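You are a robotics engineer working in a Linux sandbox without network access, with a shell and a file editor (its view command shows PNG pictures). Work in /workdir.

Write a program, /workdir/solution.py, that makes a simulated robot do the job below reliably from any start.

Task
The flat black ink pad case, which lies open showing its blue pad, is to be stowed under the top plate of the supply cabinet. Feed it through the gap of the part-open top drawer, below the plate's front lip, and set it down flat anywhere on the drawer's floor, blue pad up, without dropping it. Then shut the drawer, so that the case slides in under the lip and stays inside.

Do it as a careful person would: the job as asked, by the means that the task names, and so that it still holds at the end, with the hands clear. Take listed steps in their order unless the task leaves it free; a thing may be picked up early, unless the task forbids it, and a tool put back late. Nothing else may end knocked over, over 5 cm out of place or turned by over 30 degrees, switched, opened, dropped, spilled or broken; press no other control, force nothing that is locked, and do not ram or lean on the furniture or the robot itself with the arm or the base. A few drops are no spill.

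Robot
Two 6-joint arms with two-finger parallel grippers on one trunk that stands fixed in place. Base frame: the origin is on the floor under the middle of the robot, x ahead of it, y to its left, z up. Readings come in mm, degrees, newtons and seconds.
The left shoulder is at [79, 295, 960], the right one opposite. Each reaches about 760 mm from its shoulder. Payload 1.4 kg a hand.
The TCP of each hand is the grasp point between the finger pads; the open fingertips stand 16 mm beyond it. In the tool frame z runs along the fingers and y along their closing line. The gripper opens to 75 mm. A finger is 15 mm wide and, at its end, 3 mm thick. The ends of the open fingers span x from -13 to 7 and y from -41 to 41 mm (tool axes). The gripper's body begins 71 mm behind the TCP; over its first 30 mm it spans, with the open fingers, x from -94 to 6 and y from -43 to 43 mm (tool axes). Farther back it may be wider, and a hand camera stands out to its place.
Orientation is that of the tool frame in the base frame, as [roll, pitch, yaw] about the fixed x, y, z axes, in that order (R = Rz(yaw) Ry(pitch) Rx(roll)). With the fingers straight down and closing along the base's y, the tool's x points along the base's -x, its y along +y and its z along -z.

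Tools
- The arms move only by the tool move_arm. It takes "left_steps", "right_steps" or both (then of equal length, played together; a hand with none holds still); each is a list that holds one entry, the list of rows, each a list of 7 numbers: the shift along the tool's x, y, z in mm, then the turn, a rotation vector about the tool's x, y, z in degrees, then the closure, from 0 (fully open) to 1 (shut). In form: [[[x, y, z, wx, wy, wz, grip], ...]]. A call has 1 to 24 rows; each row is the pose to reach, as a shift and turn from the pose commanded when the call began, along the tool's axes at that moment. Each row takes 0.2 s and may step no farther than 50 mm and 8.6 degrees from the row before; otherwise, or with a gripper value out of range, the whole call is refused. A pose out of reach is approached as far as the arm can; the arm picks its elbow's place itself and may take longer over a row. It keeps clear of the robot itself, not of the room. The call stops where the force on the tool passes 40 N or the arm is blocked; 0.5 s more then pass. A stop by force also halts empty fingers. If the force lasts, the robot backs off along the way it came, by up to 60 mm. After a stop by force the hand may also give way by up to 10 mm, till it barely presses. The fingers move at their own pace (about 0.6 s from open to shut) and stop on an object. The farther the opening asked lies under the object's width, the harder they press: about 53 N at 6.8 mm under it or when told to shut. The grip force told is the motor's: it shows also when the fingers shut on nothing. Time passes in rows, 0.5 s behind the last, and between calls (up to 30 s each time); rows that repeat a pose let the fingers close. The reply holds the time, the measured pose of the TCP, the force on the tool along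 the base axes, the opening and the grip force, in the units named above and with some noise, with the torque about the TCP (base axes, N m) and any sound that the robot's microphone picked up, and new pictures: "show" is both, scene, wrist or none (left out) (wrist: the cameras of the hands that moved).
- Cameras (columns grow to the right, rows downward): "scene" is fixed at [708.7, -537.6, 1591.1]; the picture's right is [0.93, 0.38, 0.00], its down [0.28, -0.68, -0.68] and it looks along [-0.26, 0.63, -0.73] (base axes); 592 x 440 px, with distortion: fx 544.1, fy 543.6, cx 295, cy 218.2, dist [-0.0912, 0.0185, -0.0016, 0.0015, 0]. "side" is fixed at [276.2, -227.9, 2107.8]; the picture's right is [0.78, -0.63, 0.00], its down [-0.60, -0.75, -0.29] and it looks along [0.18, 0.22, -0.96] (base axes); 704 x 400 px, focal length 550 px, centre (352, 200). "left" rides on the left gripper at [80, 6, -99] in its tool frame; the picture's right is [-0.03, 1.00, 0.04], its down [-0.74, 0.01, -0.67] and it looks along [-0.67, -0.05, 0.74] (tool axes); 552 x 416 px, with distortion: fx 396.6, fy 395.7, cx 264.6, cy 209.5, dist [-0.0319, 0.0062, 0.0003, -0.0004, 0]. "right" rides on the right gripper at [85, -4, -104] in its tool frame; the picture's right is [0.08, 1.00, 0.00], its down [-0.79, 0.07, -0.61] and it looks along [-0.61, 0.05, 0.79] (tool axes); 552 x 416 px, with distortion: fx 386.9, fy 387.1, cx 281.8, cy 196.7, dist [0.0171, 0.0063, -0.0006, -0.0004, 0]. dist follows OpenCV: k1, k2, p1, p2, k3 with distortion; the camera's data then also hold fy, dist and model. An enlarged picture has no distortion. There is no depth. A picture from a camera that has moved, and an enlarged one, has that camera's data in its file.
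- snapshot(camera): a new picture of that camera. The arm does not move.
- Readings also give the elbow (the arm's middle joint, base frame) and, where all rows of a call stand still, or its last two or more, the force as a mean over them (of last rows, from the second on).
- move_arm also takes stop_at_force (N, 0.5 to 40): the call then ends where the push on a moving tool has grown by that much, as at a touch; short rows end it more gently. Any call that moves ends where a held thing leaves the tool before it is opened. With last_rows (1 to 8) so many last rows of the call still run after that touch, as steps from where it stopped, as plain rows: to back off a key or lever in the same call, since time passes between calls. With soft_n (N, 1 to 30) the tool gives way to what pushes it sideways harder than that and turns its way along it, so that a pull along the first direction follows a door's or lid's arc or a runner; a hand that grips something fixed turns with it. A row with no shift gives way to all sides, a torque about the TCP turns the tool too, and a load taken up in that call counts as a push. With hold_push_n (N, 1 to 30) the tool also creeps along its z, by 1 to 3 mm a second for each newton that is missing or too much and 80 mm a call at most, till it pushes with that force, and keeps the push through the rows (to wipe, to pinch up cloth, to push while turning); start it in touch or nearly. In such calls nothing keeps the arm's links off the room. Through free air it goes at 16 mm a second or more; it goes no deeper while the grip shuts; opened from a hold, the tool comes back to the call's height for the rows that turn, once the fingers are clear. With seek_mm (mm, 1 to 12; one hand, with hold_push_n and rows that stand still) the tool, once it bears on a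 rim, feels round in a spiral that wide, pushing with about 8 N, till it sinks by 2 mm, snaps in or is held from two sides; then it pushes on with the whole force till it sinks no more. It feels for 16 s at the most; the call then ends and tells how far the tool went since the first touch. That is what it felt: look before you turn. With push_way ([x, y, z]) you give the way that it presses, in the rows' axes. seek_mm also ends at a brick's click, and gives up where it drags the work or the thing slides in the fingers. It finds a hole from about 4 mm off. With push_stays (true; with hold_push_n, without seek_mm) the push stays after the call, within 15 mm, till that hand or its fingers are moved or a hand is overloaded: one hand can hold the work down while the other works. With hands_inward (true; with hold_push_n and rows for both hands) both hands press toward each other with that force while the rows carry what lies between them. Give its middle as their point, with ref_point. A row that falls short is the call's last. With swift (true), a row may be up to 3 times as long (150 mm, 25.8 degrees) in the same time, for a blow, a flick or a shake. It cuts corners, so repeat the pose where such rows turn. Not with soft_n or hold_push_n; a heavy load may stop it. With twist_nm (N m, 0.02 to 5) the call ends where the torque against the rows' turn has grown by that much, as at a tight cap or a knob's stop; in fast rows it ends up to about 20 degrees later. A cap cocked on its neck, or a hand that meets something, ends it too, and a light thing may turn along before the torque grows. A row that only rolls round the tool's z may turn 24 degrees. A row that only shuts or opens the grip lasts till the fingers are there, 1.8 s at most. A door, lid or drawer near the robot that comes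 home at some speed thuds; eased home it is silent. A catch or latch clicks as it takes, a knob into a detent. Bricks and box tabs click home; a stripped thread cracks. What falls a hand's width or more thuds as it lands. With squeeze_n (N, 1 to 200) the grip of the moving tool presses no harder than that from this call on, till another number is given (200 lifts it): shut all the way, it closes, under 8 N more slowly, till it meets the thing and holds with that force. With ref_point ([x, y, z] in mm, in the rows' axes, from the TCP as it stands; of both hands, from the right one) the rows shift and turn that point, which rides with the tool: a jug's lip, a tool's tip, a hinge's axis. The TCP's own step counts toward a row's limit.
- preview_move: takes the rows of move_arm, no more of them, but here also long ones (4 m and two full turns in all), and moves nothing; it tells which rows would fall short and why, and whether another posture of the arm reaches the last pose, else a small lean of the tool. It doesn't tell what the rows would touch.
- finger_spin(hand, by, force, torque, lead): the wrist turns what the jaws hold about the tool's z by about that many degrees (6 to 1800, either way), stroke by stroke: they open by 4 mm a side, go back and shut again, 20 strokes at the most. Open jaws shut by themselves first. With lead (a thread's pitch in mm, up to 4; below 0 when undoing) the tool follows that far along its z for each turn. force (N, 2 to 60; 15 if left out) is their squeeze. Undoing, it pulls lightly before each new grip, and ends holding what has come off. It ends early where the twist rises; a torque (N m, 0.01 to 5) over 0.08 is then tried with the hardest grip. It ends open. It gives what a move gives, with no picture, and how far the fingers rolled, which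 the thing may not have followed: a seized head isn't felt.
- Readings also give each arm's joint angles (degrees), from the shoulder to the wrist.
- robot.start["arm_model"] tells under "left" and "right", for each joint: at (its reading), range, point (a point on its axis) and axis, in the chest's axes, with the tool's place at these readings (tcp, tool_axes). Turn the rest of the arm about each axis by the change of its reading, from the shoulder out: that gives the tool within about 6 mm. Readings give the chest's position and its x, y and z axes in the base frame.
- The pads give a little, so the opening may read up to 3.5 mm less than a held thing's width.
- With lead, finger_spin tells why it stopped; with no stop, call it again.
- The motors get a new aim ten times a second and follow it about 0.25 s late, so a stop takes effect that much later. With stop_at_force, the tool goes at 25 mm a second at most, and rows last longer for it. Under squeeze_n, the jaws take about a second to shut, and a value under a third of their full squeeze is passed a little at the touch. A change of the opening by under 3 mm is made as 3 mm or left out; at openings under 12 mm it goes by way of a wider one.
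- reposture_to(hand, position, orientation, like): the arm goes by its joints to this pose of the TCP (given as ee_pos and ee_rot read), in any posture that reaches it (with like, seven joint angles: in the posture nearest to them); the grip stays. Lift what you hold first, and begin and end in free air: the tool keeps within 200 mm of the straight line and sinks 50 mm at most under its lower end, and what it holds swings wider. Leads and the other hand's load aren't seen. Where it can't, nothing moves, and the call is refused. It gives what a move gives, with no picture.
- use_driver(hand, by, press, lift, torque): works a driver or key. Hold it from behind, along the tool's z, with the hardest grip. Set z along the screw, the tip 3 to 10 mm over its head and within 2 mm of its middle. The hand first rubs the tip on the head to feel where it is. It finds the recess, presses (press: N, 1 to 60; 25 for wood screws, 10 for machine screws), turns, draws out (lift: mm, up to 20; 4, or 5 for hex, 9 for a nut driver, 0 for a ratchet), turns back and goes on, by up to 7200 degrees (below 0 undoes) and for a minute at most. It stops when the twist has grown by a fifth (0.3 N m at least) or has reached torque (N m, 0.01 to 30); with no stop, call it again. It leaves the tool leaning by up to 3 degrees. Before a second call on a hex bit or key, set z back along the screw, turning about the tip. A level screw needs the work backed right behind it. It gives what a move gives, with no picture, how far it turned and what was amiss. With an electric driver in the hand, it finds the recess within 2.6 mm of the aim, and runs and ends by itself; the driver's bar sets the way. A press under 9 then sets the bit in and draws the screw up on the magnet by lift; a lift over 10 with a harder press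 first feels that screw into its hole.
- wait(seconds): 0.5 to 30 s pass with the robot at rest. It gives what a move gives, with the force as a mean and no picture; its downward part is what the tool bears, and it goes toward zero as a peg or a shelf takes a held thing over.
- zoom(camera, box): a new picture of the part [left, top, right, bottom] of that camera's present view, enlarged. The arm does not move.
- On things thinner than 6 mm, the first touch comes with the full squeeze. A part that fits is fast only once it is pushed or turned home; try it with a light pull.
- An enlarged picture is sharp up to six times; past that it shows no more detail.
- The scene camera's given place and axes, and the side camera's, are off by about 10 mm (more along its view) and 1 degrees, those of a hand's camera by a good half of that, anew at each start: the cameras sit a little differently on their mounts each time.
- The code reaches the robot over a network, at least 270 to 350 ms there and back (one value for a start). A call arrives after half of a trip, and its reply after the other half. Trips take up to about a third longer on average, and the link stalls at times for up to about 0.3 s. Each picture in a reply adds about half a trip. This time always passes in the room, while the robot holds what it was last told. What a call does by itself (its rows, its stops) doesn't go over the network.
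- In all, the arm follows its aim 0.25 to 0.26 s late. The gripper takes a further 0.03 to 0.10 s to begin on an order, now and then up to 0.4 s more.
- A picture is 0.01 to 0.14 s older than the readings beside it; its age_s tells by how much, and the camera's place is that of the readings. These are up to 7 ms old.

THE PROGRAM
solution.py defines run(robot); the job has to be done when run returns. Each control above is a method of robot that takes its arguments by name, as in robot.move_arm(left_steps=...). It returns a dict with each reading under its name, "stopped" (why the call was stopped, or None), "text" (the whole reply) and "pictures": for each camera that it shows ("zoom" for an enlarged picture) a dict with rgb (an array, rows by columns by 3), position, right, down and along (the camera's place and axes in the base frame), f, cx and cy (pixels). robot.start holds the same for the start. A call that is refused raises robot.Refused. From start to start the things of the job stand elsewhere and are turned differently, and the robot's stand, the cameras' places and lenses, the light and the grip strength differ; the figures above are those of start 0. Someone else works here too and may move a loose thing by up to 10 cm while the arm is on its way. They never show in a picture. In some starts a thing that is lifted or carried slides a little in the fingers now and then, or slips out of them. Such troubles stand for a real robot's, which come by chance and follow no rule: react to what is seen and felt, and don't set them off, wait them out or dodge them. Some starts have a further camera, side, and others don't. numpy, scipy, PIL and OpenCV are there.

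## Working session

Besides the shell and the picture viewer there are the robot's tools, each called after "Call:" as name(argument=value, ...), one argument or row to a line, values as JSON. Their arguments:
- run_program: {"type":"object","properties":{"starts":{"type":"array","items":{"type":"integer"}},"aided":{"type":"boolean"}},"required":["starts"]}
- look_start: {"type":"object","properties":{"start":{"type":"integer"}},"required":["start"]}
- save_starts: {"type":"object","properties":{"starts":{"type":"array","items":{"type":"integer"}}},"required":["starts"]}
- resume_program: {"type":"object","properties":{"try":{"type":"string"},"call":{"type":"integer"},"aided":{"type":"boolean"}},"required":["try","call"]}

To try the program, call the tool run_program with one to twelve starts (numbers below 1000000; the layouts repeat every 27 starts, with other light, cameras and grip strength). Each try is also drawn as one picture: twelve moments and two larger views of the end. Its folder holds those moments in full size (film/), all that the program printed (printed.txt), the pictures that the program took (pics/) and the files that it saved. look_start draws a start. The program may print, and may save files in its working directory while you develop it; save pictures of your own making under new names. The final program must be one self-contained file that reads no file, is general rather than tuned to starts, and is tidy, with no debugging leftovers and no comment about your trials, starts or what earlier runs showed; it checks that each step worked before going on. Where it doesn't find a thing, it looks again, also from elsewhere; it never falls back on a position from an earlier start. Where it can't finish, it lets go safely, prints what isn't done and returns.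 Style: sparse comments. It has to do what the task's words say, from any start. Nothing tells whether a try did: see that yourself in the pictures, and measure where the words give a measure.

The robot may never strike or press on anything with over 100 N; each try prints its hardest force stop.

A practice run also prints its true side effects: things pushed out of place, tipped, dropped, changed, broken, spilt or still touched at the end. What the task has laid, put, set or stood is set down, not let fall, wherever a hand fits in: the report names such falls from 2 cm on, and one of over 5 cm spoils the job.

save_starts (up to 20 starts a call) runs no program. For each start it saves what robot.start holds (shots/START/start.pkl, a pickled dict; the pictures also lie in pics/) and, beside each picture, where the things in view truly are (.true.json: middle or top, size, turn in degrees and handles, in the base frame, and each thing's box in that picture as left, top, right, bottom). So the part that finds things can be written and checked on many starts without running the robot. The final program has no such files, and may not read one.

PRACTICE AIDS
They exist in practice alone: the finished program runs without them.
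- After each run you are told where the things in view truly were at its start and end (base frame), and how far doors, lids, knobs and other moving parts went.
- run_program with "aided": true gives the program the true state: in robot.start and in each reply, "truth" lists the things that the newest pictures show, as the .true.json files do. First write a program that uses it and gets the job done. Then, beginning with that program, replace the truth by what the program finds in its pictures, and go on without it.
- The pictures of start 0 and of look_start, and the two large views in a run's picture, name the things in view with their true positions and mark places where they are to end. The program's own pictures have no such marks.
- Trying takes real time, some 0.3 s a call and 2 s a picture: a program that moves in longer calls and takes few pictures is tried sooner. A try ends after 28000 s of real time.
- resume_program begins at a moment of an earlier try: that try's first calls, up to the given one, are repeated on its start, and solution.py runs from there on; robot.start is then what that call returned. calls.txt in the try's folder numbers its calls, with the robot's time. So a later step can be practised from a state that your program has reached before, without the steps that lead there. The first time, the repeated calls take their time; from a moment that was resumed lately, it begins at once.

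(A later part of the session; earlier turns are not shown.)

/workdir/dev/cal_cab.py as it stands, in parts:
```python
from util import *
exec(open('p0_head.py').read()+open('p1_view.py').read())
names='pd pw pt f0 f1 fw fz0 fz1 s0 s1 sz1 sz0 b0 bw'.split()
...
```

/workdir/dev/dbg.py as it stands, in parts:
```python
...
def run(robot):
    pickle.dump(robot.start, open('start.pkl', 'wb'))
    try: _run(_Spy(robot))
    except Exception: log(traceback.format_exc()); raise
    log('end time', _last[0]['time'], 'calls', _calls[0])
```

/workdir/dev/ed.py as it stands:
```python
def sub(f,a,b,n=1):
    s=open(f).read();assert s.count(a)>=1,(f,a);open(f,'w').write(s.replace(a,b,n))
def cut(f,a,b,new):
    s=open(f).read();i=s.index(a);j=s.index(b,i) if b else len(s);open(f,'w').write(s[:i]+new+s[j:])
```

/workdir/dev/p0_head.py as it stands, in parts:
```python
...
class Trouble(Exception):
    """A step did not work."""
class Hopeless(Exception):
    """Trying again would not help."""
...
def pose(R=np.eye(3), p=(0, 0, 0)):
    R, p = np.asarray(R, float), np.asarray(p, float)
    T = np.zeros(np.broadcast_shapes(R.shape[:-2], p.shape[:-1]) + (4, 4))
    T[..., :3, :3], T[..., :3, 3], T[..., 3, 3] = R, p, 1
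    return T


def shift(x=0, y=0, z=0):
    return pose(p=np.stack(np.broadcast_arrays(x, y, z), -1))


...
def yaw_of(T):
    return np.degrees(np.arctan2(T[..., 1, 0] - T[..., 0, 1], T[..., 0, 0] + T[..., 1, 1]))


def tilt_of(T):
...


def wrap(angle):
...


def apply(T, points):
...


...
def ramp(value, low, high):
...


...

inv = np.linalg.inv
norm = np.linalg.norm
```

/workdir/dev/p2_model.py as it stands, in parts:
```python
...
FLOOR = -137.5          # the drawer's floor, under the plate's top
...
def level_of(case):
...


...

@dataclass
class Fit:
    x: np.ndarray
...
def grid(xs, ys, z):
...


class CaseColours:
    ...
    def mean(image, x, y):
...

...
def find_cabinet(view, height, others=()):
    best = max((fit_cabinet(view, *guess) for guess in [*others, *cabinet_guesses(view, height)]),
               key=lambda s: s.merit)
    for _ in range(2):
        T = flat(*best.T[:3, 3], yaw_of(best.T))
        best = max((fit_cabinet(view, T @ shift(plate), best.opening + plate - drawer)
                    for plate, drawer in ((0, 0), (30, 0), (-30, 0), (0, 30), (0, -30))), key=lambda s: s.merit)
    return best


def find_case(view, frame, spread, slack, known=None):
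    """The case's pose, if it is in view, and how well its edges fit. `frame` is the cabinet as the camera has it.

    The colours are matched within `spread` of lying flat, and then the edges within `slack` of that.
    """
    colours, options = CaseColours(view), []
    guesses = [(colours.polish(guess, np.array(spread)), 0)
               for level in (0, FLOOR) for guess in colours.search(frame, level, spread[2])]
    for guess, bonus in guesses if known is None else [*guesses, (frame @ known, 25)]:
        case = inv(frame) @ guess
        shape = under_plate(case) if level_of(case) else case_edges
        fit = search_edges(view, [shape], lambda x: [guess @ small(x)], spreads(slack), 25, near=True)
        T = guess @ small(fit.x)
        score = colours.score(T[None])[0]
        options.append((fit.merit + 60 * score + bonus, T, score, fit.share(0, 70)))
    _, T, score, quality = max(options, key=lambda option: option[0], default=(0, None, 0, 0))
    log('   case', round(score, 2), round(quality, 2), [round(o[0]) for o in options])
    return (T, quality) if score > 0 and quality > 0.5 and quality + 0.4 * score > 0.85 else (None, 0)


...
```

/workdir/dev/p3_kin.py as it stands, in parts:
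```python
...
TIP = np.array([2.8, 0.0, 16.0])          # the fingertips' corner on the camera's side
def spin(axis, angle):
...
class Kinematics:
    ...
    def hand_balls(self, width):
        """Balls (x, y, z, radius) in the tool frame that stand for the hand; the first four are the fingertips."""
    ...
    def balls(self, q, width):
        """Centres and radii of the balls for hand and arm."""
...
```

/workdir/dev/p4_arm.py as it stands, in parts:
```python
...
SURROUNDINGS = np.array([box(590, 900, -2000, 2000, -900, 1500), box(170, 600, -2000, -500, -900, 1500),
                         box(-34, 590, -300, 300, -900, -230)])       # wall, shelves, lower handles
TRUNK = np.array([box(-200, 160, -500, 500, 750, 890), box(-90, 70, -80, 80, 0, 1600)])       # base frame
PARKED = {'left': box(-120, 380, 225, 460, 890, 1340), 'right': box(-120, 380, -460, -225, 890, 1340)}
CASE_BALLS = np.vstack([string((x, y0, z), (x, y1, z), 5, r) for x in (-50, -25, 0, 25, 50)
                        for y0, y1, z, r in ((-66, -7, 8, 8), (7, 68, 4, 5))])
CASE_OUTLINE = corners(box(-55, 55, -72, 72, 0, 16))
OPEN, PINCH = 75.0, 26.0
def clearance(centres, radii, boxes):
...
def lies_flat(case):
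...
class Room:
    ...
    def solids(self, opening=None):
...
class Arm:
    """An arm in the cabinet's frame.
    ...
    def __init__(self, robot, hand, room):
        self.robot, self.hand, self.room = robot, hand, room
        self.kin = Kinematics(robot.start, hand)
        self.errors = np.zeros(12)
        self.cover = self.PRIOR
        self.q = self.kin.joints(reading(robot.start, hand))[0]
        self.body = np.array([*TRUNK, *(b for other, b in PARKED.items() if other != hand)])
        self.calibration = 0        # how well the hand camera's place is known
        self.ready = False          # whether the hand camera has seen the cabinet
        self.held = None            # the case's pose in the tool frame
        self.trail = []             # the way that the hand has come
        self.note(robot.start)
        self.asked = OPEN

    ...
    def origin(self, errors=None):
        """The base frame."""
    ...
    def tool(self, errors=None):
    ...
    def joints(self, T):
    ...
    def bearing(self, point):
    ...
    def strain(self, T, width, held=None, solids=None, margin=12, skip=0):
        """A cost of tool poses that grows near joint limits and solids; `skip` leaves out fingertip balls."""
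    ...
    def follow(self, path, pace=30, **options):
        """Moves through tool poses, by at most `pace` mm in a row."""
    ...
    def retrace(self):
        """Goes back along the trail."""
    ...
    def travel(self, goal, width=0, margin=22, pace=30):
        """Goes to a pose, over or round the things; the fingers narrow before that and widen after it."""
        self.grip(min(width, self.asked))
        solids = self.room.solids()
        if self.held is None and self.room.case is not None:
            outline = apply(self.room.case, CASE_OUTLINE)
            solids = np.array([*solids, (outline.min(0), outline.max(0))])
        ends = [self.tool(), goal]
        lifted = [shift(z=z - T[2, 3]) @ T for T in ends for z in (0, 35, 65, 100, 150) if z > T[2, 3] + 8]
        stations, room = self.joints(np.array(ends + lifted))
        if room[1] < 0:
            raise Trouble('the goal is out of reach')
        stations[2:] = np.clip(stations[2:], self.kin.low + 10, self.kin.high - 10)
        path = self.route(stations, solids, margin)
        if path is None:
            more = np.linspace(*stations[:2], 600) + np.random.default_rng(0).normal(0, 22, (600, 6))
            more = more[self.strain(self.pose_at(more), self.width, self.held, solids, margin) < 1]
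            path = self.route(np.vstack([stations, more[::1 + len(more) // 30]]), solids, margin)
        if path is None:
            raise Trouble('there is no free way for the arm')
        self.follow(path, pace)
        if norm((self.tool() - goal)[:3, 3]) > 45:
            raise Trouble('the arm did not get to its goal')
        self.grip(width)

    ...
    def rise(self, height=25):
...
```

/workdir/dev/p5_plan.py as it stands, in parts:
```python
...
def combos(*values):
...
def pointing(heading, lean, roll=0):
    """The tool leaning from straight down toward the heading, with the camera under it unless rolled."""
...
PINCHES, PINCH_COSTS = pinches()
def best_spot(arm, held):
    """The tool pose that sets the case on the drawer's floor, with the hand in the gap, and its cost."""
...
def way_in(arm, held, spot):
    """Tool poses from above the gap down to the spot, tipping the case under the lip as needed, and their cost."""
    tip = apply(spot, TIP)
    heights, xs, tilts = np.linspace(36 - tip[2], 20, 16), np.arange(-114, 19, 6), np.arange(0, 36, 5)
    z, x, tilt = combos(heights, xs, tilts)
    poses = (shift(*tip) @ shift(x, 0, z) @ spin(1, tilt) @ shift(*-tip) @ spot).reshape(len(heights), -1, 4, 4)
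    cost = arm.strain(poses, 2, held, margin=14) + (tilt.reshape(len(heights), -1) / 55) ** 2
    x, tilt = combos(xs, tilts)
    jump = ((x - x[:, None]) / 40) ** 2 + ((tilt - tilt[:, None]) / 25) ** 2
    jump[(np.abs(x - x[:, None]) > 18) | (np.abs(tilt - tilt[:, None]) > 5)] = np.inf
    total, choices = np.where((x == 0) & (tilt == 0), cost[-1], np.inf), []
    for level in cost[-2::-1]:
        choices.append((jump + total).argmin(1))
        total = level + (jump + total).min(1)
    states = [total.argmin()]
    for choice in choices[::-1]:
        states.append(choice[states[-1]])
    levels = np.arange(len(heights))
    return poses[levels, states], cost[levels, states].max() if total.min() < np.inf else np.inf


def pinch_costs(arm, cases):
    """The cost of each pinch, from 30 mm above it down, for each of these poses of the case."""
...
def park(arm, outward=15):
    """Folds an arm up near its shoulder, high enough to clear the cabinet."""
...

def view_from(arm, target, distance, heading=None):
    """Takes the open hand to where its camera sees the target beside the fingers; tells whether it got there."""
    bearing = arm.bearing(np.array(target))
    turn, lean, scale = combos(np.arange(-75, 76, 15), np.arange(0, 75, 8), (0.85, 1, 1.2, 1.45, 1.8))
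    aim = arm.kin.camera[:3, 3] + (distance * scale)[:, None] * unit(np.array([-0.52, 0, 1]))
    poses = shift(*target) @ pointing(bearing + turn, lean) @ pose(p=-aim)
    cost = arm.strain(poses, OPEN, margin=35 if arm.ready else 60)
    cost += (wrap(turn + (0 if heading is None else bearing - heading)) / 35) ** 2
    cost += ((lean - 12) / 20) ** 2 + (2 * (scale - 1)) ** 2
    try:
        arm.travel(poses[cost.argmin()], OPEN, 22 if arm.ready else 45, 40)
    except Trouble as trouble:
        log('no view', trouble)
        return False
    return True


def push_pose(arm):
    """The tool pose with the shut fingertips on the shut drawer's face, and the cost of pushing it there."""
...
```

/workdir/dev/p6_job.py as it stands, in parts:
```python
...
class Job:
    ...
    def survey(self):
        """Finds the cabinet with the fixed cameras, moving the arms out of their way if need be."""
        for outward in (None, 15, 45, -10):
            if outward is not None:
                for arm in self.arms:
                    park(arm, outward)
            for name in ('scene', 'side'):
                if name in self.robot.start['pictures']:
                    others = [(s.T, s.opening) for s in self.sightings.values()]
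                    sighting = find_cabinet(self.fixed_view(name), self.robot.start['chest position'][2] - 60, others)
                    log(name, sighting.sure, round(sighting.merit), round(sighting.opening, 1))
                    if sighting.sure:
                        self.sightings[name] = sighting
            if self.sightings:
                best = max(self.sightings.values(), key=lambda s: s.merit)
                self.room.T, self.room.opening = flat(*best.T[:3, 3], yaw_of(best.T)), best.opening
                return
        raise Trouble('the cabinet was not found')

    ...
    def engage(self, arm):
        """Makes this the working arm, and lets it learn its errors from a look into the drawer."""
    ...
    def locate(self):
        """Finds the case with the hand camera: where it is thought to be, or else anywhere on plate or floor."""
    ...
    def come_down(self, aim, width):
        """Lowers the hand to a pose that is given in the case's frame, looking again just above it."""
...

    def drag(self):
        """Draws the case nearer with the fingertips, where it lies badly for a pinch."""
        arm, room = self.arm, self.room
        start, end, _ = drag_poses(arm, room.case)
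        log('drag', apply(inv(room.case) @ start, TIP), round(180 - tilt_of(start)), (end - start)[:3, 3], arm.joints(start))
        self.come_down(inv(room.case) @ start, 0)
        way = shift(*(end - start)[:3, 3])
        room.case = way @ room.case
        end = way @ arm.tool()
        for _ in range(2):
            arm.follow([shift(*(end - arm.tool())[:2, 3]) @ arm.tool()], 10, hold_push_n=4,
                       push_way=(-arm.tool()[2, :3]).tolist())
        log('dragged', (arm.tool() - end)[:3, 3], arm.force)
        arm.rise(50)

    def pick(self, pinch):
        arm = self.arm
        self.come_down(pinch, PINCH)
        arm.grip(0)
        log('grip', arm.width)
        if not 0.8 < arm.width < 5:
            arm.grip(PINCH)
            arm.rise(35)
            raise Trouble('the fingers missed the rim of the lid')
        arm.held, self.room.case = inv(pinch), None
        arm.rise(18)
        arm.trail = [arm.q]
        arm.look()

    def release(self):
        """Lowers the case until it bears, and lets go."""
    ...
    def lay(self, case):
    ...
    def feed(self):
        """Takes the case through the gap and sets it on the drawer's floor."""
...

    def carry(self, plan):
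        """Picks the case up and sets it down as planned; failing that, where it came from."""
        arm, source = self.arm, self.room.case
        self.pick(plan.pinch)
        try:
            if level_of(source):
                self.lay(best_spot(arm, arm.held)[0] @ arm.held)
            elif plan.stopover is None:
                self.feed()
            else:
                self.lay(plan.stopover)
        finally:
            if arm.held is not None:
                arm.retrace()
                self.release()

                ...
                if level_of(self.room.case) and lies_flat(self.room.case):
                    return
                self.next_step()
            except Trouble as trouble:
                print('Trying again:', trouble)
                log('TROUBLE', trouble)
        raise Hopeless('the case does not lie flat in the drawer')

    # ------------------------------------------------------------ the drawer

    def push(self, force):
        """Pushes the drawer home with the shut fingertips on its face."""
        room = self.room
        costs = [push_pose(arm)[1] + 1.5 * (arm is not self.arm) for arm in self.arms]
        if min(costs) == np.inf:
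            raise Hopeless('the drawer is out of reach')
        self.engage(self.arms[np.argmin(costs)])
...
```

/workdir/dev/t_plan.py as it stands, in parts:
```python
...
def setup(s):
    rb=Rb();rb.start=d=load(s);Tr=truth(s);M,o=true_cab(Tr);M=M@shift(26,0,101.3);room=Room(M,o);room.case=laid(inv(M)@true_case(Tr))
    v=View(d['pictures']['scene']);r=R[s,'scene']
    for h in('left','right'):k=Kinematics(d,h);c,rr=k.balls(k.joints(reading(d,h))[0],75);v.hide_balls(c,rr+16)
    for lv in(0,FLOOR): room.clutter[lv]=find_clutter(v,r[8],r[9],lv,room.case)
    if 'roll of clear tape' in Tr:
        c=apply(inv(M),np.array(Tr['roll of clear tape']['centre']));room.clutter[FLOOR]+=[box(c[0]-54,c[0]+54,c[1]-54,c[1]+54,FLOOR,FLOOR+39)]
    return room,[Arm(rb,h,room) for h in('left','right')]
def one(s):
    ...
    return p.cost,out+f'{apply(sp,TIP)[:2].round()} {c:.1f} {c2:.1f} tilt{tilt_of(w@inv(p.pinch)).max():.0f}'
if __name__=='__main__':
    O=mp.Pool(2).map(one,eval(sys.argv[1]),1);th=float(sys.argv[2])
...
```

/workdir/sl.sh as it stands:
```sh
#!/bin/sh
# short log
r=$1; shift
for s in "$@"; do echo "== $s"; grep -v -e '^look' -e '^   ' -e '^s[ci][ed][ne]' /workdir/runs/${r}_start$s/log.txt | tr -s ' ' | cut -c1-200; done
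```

```bash
cd /workdir && sed -i "s/| cut -c1-200/| sed -e 's,np.float64,,g' -e 's,\\\\(\\\\.[0-9][0-9]\\\\)[0-9]*,\\\\1,g' -e 's,array,,g' | cut -c1-200/" sl.sh && ./sl.sh 022 19 40 97 | grep -v -e '^grip' -e '^touch' -e '^push' -e '^down'; grep -B2 TROUBLE runs/022_start{19,40,97}/log.txt | grep ' case [0-9-]'| cut -d/ -f2- | tr -s ' ' | cut -c1-120; cd dev; python3 - <<'E'
from t_plan import *
for s in range(100):
    room,arms=setup(s)
    for a in arms:
        a.follow=lambda p,pace,a=a:setattr(a,'q',a.joints(p[-1])[0])
        c=a.strain(a.tool()[None],75)[0]
        try:park(a)
        except Trouble as t:
            ce,r=a.kin.balls(a.q,75);print(s,a.hand,t,c,a.tool()[:3,3],apply(a.origin(),a.kin.base),[i for i,b in enumerate(room.solids()) if clearance(apply(a.origin(),ce),r,[b])<10])
E
```

```text
== 19
seen [ 70.1 181.6 -2. ] 72.85 tilt 0.88
plan right 11.9 [-54. 24. 2.] 60 True
drags [(7.12), (8.35)]
drag [37.7 44.1 5.3] 40 [ 4.9 58.4 0. ] (([-23.4, 52.4, 54.4, 34. , 6.2, 83.4]), (16.91))
dragged [ 1.9 0.6 -1.4] [ 2.6 -2.7 2.9]
seen [ 62.3 222.2 -1. ] 61.17 tilt 0.52
plan right 13.2 [ 0. 70.5 2. ] 60 True
drags [(7.31), (8.11)]
drag [-5.7 44.7 5.3] 40 [ 12.7 -22.2 0. ] (([-19.2, 46.4, 64.9, 29.1, -6. , -81.2]), (28.09))
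dragged [ 4.7 0.4 -0.7] [-0.8 1.1 3.6]
seen [ 82. 203.1 -0.5] 62.23 tilt 0.54
plan right 14.1 [-28. 70.5 2. ] 60 True
drags [(7.05), (8.76)]
seen [ 83.2 206.4 -0.8] 62.29 tilt 0.43
plan left 12.0 [54. 24. 2.] 60 True
drags [(7.01), (8.78)]
seen [ 82.6 202.9 -0.9] 62.37 tilt 0.57
plan left 12.0 [54. 24. 2.] 60 True
drags [(7.05), (8.73)]
TROUBLE the case is no longer where it was
seen [ 83. 202.9 -1.2] 62.42 tilt 0.61
plan left 12.0 [54. 24. 2.] 60 True
drags [(7.06), (8.73)]
TROUBLE the case is no longer where it was
seen [ 83.2 202.8 -1.4] 62.47 tilt 0.58
plan left 12.1 [54. 24. 2.] 60 True
drags [(7.08), (8.74)]
seen [70.7 97.4 -2. ] 80.94 tilt 0.5
plan right 7.4 [-54. 24. 2.] 50 True
seen [ 69.2 104. -2.7] 79.68 tilt 0.69
plan right 7.5 [-54. 24. 2.] 50 True
TROUBLE the case is no longer where it was
seen [ 67.8 104.2 -2.1] 79.62 tilt 0.72
plan right 7.5 [-54. 24. 2.] 50 True
seen [ 55.7 -85.2 -1.3] 99.84 tilt 0.2
plan right 3.5 [54. 24. 2.] 41 False
spot [ -59.7 -0. -131.6] 1.45 1.31 15.0
seen [ 5.8 11.8 -138.6] 166.44 tilt 0.4
opening 3.53
end time 369.8 calls 178
== 40
seen [ 94.7 185.8 -0.1] -11.96 tilt 0.07
drags [(7.98), (inf)]
drag [-35.7 22.3 5.7] 58 [ -19.7 -125.8 0. ] (([39.6, 60.5, 51.6, 8. , 10.1, 81. ]), (15.91))
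TROUBLE the case is no longer where it was
seen [136.3 132.8 -1.6] -11.61 tilt 0.32
drags [(10.60), (inf)]
drag [-27.4 14.6 7.3] 54 [-78.3 27.2 0. ] (([ 37. , 64.4, 44.3, 15. , -4.4, -103.7]), (9.98))
dragged [0.2 2.8 1.8] [8.7 6.2 3.2]
seen [ 52.4 155.2 -0.3] -11.88 tilt 0.32
plan left 7.3 [-54. 24. 2.] 60 True
seen [ 71.7 -85.7 -1. ] -39.42 tilt 0.45
plan left 1.4 [-54. 24. 2.] 41 False
spot [ -78.6 75. -132.6] 0.59 0.34 15.0
seen [ -17.7 54.2 -139.4] 0.8 tilt 0.67
opening 2.14
end time 217.3 calls 103
== 97
seen [81.9 66.6 2.3] -11.52 tilt 0.56
drags [(2.33), (15.03)]
drag [-35.5 47.8 4.1] 40 [ 13.1 173.4 0. ] (([-11.5, 45.8, 58.7, 33.8, -7.2, -7. ]), (22.17))
TROUBLE the case is no longer where it was
seen [126.9 132.6 2.2] -10.18 tilt 0.38
drags [(1.44), (inf)]
drag [-28.3 49.4 5. ] 30 [-51.9 107.4 0. ] (([-5.5, 39.2, 69.5, 39.3, 3.8, 83.4]), (34.57))
dragged [ 1.2 -0.6 -0.4] [ 3.9 -7.3 4.3]
seen [ 73. 242.7 -2.2] -6.58 tilt 0.72
drags [(0.37), (10.71)]
drag [-36. 48.9 4.1] 15 [-15. -22.7 0. ] (([ 0.4, 32.2, 74.1, 56.7, -0. , 2.6]), (31.30))
dragged [ 0.9 -1.6 -0.4] [-3.2 5.8 1.6]
seen [ 67.6 231.4 -1.8] -0.88 tilt 1.29
drags [(0.53), (10.37)]
drag [-35.5 49.3 4.1] 15 [27.4 8.6 0. ] (([-2.3, 33.2, 72.8, 56.2, -0.1, 1.6]), (31.76))
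dragged [-0.6 -0.7 -0.8] [-4.9 3. -0.3]
seen [ 84.7 230.5 1.1] -8.42 tilt 0.56
end time 123.0 calls 59
022_start19/log.txt- case -0.36 0.86 [87]
022_start19/log.txt- case -0.05 0.88 [29, 7, 95]
022_start19/log.txt- case -0.0 0.94 [76, 73, -2, 100]
022_start40/log.txt- case -0.97 0.0 [-59]
022_start97/log.txt- case 1.13 0.9 [141, 70, -103]
41 right there is no free way for the arm 0.12119208478195305 [-126.  -413.6   64.1] [ -73.8 -767.2   68.7] []
```

View /workdir/runs/022_start41/pics/000_scene.png

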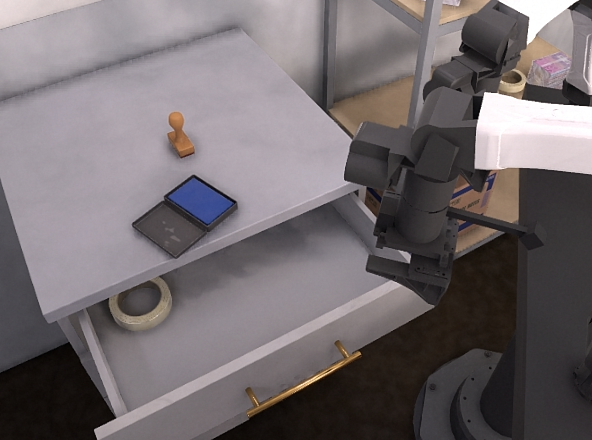

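```bash
cd /workdir/dev && python3 - <<'E'
from ed import *
sub('p2_model.py',"if score > 0 and quality > 0.5 and quality + 0.4 * score > 0.85 else","if quality > 0.8 - 0.3 * ramp(score, 0, 0.8) else")
f='p4_arm.py'
cut(f,"PARKED =","CASE_BALLS","")
sub(f,"        self.body = np.array([*TRUNK, *(b for other, b in PARKED.items() if other != hand)])\n","        self.body = TRUNK           # what it keeps clear of in the base frame\n")
f='p5_plan.py'
cut(f,"    poses = (shift(*tip) @ shift(x, 0, z)","    cost = arm.strain(poses, 2",'''    slants = np.arange(0, 101, 20) * -np.sin(np.radians(arm.bearing(tip)))
    slant = slants[np.minimum(arm.joints(shift(0, slants, heights[0]) @ spot)[1], 14).argmax()]
    moves = shift(x, slant * ramp(z, heights[-1], heights[0]), z) @ spin(1, tilt)
    poses = (shift(*tip) @ moves @ shift(*-tip) @ spot).reshape(len(heights), -1, 4, 4)
''')
cut(f,"@dataclass\nclass Plan","def view_from",'''def drag_pose(arm, case):
    """The tool pose that presses the shut fingertips on the case, if it can be inside the lid, and its cost."""
    spots = np.vstack([grid((-47, -32, 0, 32, 47), (18, 45, 63), 4), grid((-48, -30, 0, 30, 48), (-65, -40, -15), 15)])
    k, turn, lean, roll = combos(range(len(spots)), (-10, 0, 10), (15, 30, 40, 48, 54, 58), (-100, -75, 0, 75, 100))
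    points = apply(case, spots)[k]
    R = pointing(arm.bearing(case[:3, 3]) + turn, lean, roll)
    tips = apply(R, arm.kin.hand_balls(0)[:4, :3])
    poses = pose(p=points - np.c_[tips[..., :2].mean(1), tips[..., 2].min(1)]) @ R
    cost = arm.strain(poses, 0, skip=8) + arm.strain(shift(z=30) @ poses, 0, skip=8)
    cost += 8 * (spots[k, 1] < 0) + 1.5 * (np.abs(spots[k, :2]) > (40, 55)).sum(1) + (lean / 50) ** 2 + (roll / 150) ** 2
    cost[(points[:, 0] < 12) | (np.abs(points[:, 1]) > 295)] = np.inf
    return poses[cost.argmin()], cost.min()


def drag_costs(arm, start, cases):
    """The cost of drawing the case, with the tool as at `start`, from the first of these poses to each."""
    ways = cases[:, :3, 3] - cases[0, :3, 3]
    remote = norm(cases[:, :2, 3] - apply(arm.origin(), arm.kin.base)[:2], axis=1)
    cost = arm.strain(pose(p=ways) @ start, 0, skip=8) / 4 + norm(ways, axis=1) / 300 + 4 * ramp(remote, 500, 740)
    cost += 20 * ramp(-elbow_room(arm.room, pose(p=-ways / 2) @ cases), -25, 0)
    on_plate = apply(start, TIP)[0] + ways[:, 0] > 15 + np.minimum(0.25 * np.abs(ways[:, 1]), 45)
    unturned = np.abs(wrap(yaw_of(cases) - yaw_of(cases[0]))) < 1
    return np.where(on_plate & unturned & (norm(ways, axis=1) > 25), cost, np.inf)


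def elbow_room(room, cases):
    return clearance(apply(cases, CASE_BALLS[:, :3]), CASE_BALLS[:, 3], [*SURROUNDINGS, *room.clutter[0]])


@dataclass
class Move:
    """Carry or drag the case to a handier pose on the plate or, with no goal, carry it into the drawer."""
    arm: Arm
    hold: np.ndarray        # the tool's pose in the case's frame
    goal: np.ndarray = None
    drag: bool = False


def next_move(arms, room, drag_price):
    """The first move of the easiest way into the drawer; None if there is no way."""
    x, y, yaw = combos((62, 90, 120), np.arange(-220, 241, 46), np.arange(0, 360, 20) + yaw_of(room.case))
    cases = shift(x, y) @ spin(2, yaw)
    cases = np.concatenate([[room.case], cases[(elbow_room(room, cases) > 25) & (level_of(room.case) == 0)]])
    detour = (2.5 + norm(cases[:, :2, 3] - room.case[:2, 3], axis=1) / 400 + (cases[:, 0, 3] < 80) * 0.2
              + np.abs(wrap(yaw_of(cases) - yaw_of(room.case))) / 200)
    grasps = list(itertools.product(arms, PINCHES))
    takes = np.hstack([pinch_costs(arm, cases) + 0.25 * PINCH_COSTS + 0.6 * (not arm.ready) for arm in arms])

    # For each pose: the cost of getting the case there, and the first move on that way.
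    reached, first = np.r_[0, np.full(len(cases) - 1, np.inf)], {}
    for arm in arms if level_of(room.case) == 0 else ():
        start, cost = drag_pose(arm, room.case)
        cost = cost + drag_price + drag_costs(arm, start, cases)
        first |= {c: Move(arm, inv(room.case) @ start, cases[c], True) for c in np.flatnonzero(cost < reached)}
        reached = np.minimum(reached, cost)
    for _ in range(2):
        holding = takes + reached[:, None]
        cost = holding.min(0) + takes + detour[:, None]
        k = cost.argmin(1)
        first |= {c: first.get(holding[:, k[c]].argmin()) or Move(*grasps[k[c]], cases[c])
                  for c in np.flatnonzero(cost.min(1) < reached)}
        reached = np.minimum(reached, cost.min(1))

    holding = takes + reached[:, None] + 0.75 * np.tile(PINCH_COSTS, len(arms))
    best, move = 80, None
    for k in np.argsort(holding.min(0)):
        (arm, pinch), cost = grasps[k], holding[:, k].min()
        if cost >= best:
            break
        spot, tightness = best_spot(arm, inv(pinch))
        if cost + tightness < best:
            tightness += way_in(arm, inv(pinch), spot)[1]
        if cost + tightness < best:
            best, move = cost + tightness, first.get(holding[:, k].argmin()) or Move(arm, pinch)
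    log('plan', round(best, 1), *(() if move is None else (move.arm.hand, 'drag' * move.drag, apply(move.hold, TIP), round(180 - tilt_of(move.hold)), None if move.goal is None else (move.goal[:2, 3], round(yaw_of(move.goal))))))
    return move


def rest_pose(arm, outward=15):
    """A pose with the arm folded up near its shoulder, high enough to clear the cabinet."""
    turn, reach = combos(np.arange(-45, 46, 15), (230, 270))
    poses = (arm.origin() @ shift(*arm.kin.base) @ spin(2, turn * np.sign(arm.kin.base[1]))
             @ shift(reach, 0, 95) @ pointing(0, 35))
    return poses[np.argmin(arm.strain(poses, OPEN, margin=50) + np.abs(turn - outward) / 30 - reach / 400)]


def park(arm, outward=15):
    arm.travel(rest_pose(arm, outward), arm.asked, 40, 45)


''')
f='p6_job.py'
sub(f,"for outward in (None, 15, 45, -10):","for outward in (None, 15, 45, -15):")
sub(f,"""best.opening
                return
        raise Trouble('the cabinet was not found')
""","""best.opening
                break
        else:
            raise Hopeless('the cabinet was not found')
        for arm, other in itertools.permutations(self.arms):
            centres, radii = other.kin.balls(other.joints(rest_pose(other))[0], OPEN)
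            arm.body = np.array([*TRUNK, bounds(np.vstack([centres, other.kin.base]), radii.max() + 10)])
""")
cut(f,"    def drag(self):","    def pick(",'''    def drag(self, move):
        """Draws the case over the plate with the fingertips."""
        arm, room = self.arm, self.room
        self.come_down(move.hold, 0)
        end, room.case = shift(*(move.goal - room.case)[:2, 3]) @ arm.tool(), move.goal
        for _ in range(2):
            arm.follow([shift(*(end - arm.tool())[:2, 3]) @ arm.tool()], 10,
                       hold_push_n=4, push_way=(-arm.tool()[2, :3]).tolist())
        log('dragged', (arm.tool() - end)[:3, 3], arm.force)
        arm.rise(50)

''')
cut(f,"    def carry(self, plan):","    # ------------------------------------------------------------ the drawer",'''    def carry(self, move):
        """Picks the case up and sets it down as planned or, failing that, where it came from."""
        arm, source = self.arm, self.room.case
        self.pick(move.hold)
        try:
            if level_of(source) == FLOOR:
                self.lay(best_spot(arm, arm.held)[0] @ arm.held)
            elif move.goal is None:
                self.feed()
            else:
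                self.lay(move.goal)
        finally:
            if arm.held is not None:
                arm.retrace()
                self.release()

    def stow(self):
        """Looks and moves in turn, until the case is seen to lie flat on the drawer's floor."""
        room, drag_price = self.room, 2
        for _ in range(16):
            try:
                self.locate()
                if level_of(room.case) == FLOOR and lies_flat(room.case):
                    return
                move = next_move(self.arms, room, drag_price)
                if move is None:
                    raise Hopeless('the arms cannot reach the case and a free place for it')
                if move.arm is not self.arm:
                    self.engage(move.arm)
                elif move.drag:
                    self.drag(move)
                    drag_price += 3
                else:
                    self.carry(move)
            except Trouble as trouble:
                log('TROUBLE', trouble)
                if self.arm is None or self.arm.held is not None:
                    raise
                print(f'Trying again: {trouble}.')
        raise Hopeless('too many attempts failed')

''')
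sub('p0_head.py',"inv = np.linalg.inv",'''def bounds(points, margin=0):
    return [points.min(0) - margin, points.max(0) + margin]


inv = np.linalg.inv''')
sub('p4_arm.py',"""            outline = apply(self.room.case, CASE_OUTLINE)
            solids = np.array([*solids, (outline.min(0), outline.max(0))])
""","""            solids = np.array([*solids, bounds(apply(self.room.case, CASE_OUTLINE))])
""")
sub('dbg.py',"_last[0]['time']","_last[0].get('time')")
cut('t_plan.py',"    return room,[Arm","if __name__",'''    arms=[Arm(rb,h,room) for h in('left','right')]
    for arm, other in itertools.permutations(arms):
        centres, radii = other.kin.balls(other.joints(rest_pose(other))[0], OPEN)
        arm.body = np.array([*TRUNK, bounds(np.vstack([centres, other.kin.base]), radii.max() + 10)])
    return room,arms
L=[]
def log(*a):L.append(a)
def one(s):
    room,arms=setup(s);t=time.time();p=next_move(arms,room,2);t=time.time()-t;c=L[-1][1]
    d=min(norm(apply(a.origin(),a.kin.base)[:2]-room.case[:2,3]) for a in arms)
    out=f'{s} yaw{yaw_of(room.T):.0f} o{room.opening:.0f} d{d:.0f} t{t:.0f} '+' '.join(map(str,L[-1][1:]))
    if p and p.goal is None:
        sp,c1=best_spot(p.arm,inv(p.hold));w,c2=way_in(p.arm,inv(p.hold),sp);out+=f' {apply(sp,TIP)[:2].round()} {c1:.1f} {c2:.1f} tilt{tilt_of(w@inv(p.hold)).max():.0f}'
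    P=[push_pose(a) for a in arms];i=np.argmin([q[1] for q in P])
    try:
        for a in arms:a.follow=lambda p,pace,a=a:setattr(a,'q',a.joints(p[-1])[0]);a.grip=lambda w,a=a:setattr(a,'width',w);park(a)
        arms[i].travel(shift(-room.opening-30)@P[i][0]);assert P[i][1]<4
    except (Trouble,AssertionError) as t:c=99;out+=f' PUSH {P[i][1]} {t}'
    return c,out
''')
E
sh build.sh; python3 --version; python3 t_plan.py "range(100)" 6 | tr -s ' ' | sed 's/array//'
```

```text
Python 3.13.15
19 yaw3 o175 d684 t0 12.5 right [-54. 24. 2.] 60 (([62., 10.]), 112)
20 yaw51 o151 d551 t1 8.1 left drag [-35. 13.9 4.1] 30 (([ 62., 148.]), -110)
37 yaw46 o153 d635 t1 9.2 left drag [-37.4 19.9 5.3] 40 (([ 62., 240.]), -130)
38 yaw-87 o206 d777 t0 8.4 right drag [-33.7 39.5 7.4] 58 (([ 120., -220.]), 98)
39 yaw-47 o164 d910 t0 80
40 yaw6 o185 d725 t0 16.1 left drag [-35.7 22.3 5.7] 58 (([90., 10.]), -12)
41 yaw-45 o220 d687 t0 8.1 left [-28. 70.5 2. ] 60 (([ 62., -220.]), -20)
50 yaw46 o185 d644 t0 8.5 left [-28. 70.5 2. ] 41 (([120., 148.]), 1)
63 yaw-46 o156 d813 t0 80
69 yaw47 o185 d648 t0 8.0 left drag [-5.7 18. 5.5] 48 (([ 62., 240.]), -142)
72 yaw48 o154 d649 t0 8.5 left drag [-37.3 20.2 5.5] 48 (([ 62., 194.]), -122)
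86 yaw-95 o220 d806 t0 80
89 yaw-91 o185 d731 t0 9.1 right drag [-32.7 39.3 7. ] 48 (([90., 56.]), 83)
94 yaw6 o185 d725 t0 16.5 left drag [-35.7 22.3 5.7] 58 (([90., 10.]), -12)
96 yaw47 o172 d648 t1 11.9 left drag [-5.7 18. 5.5] 48 (([ 62., 240.]), -142)
99 yaw48 o150 d649 t1 9.5 left drag [-37. 20.9 6.6] 40 (([ 62., 194.]), -122)
[1.5 2.5 4.8 8.6] 0
```

```bash
cd /workdir && ls && ls dev && wc -l solution.py dev/p*.py && cat dev/build.sh && cat dev/dbg.py
```

```text
dev
mont.py
pics
runs
shots
sl.sh
solution.py
start0
tab.py
tab2.py
build.sh
cab.pkl
cal_cab.py
cal_case.py
cal_fing.py
cal_scale.py
co.pkl
dbg.py
ed.py
err.pkl
err1.py
err2.py
k0.py
m1.py
old
p0_head.py
p1_view.py
p2_model.py
p3_kin.py
p4_arm.py
p5_plan.py
p6_job.py
restore.py
t_cab.py
t_case.py
t_ekf.py
t_kin.py
t_looks.py
t_plan.py
t_res.py
util.py
v_cab.py
v_case.py
v_clut.py
v_room.py
v_top.py
x_base.py
  1568 solution.py
    90 dev/p0_head.py
   130 dev/p1_view.py
   435 dev/p2_model.py
    87 dev/p3_kin.py
   303 dev/p4_arm.py
   190 dev/p5_plan.py
   295 dev/p6_job.py
  3098 total
cd /workdir/dev; cat p[0-6]_*.py dbg.py > ../solution.py


import pickle, traceback
np.set_printoptions(suppress=True, precision=1, linewidth=200)
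LOG = open('log.txt', 'w')
def log(*a):
    print(*[round(float(v), 2) if isinstance(v, (float, np.floating)) else v for v in a], file=LOG, flush=True)
Arm.log = lambda self, *a: log('  ', *a)
_look, _run, _n = Arm.look, run, [0]
def _dbg_look(self, *a, **k):
    state = dict(q=self.q, errors=self.errors, cover=self.cover, held=self.held, camera=self.kin.camera, cal=self.calibration, T=self.room.T, opening=self.room.opening, case=self.room.case, hand=self.hand, a=a, k=k, clutter=self.room.clutter)
    state = pickle.loads(pickle.dumps(state))
    log('look', _n[0], 'call', _calls[0] + 1)
    v, ok, K = out = _look(self, *a, **k)
    state['reply'] = _last[0]
    pickle.dump(state, open(f'look{_n[0]:02d}.pkl', 'wb'))
    im = v.rgb[..., ::-1].copy(); o = self.room.opening
    for sh, T, col in ((carcass_edges(o), inv(v.T), (0, 255, 0)), (drawer_edges(o), inv(v.T) @ shift(-o), (0, 255, 255))) + (((case_edges, inv(v.T) @ K, (0, 0, 255)),) if K is not None else ()):
        L = apply(T, sh(inv(T)[:3, 3])[0])
        for q in v.pixels(L[L[:, 2] > 20]): cv2.circle(im, tuple((q + .5).astype(int).tolist()), 1, col, -1)
    cv2.imwrite(f'look{_n[0]:02d}.jpg', im); _n[0] += 1
    return out
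Arm.look = _dbg_look
_last, _calls = [None], [0]
class _Spy:
    def __init__(s, r): s.r = r; s.start = r.start; s.Refused = r.Refused
    def __getattr__(s, n):
        def f(**k):
            o = getattr(s.r, n)(**k); _last[0] = o; _calls[0] += 1
            extra = [l for l in o['text'].splitlines() if not l.startswith(('time', 'left_', 'right_', 'chest', 'Pictures', 'picture'))]
            if n == 'move_arm' and (o['stopped'] or any(w in o['text'] for w in ('ound', 'reach', 'short', 'thud'))): log('!!', _calls[0], o['stopped'], ' | '.join(extra)[:250])
            return o
        return f
def run(robot):
    pickle.dump(robot.start, open('start.pkl', 'wb'))
    try: _run(_Spy(robot))
    except Exception: log(traceback.format_exc()); raise
    log('end time', _last[0].get('time'), 'calls', _calls[0])
```

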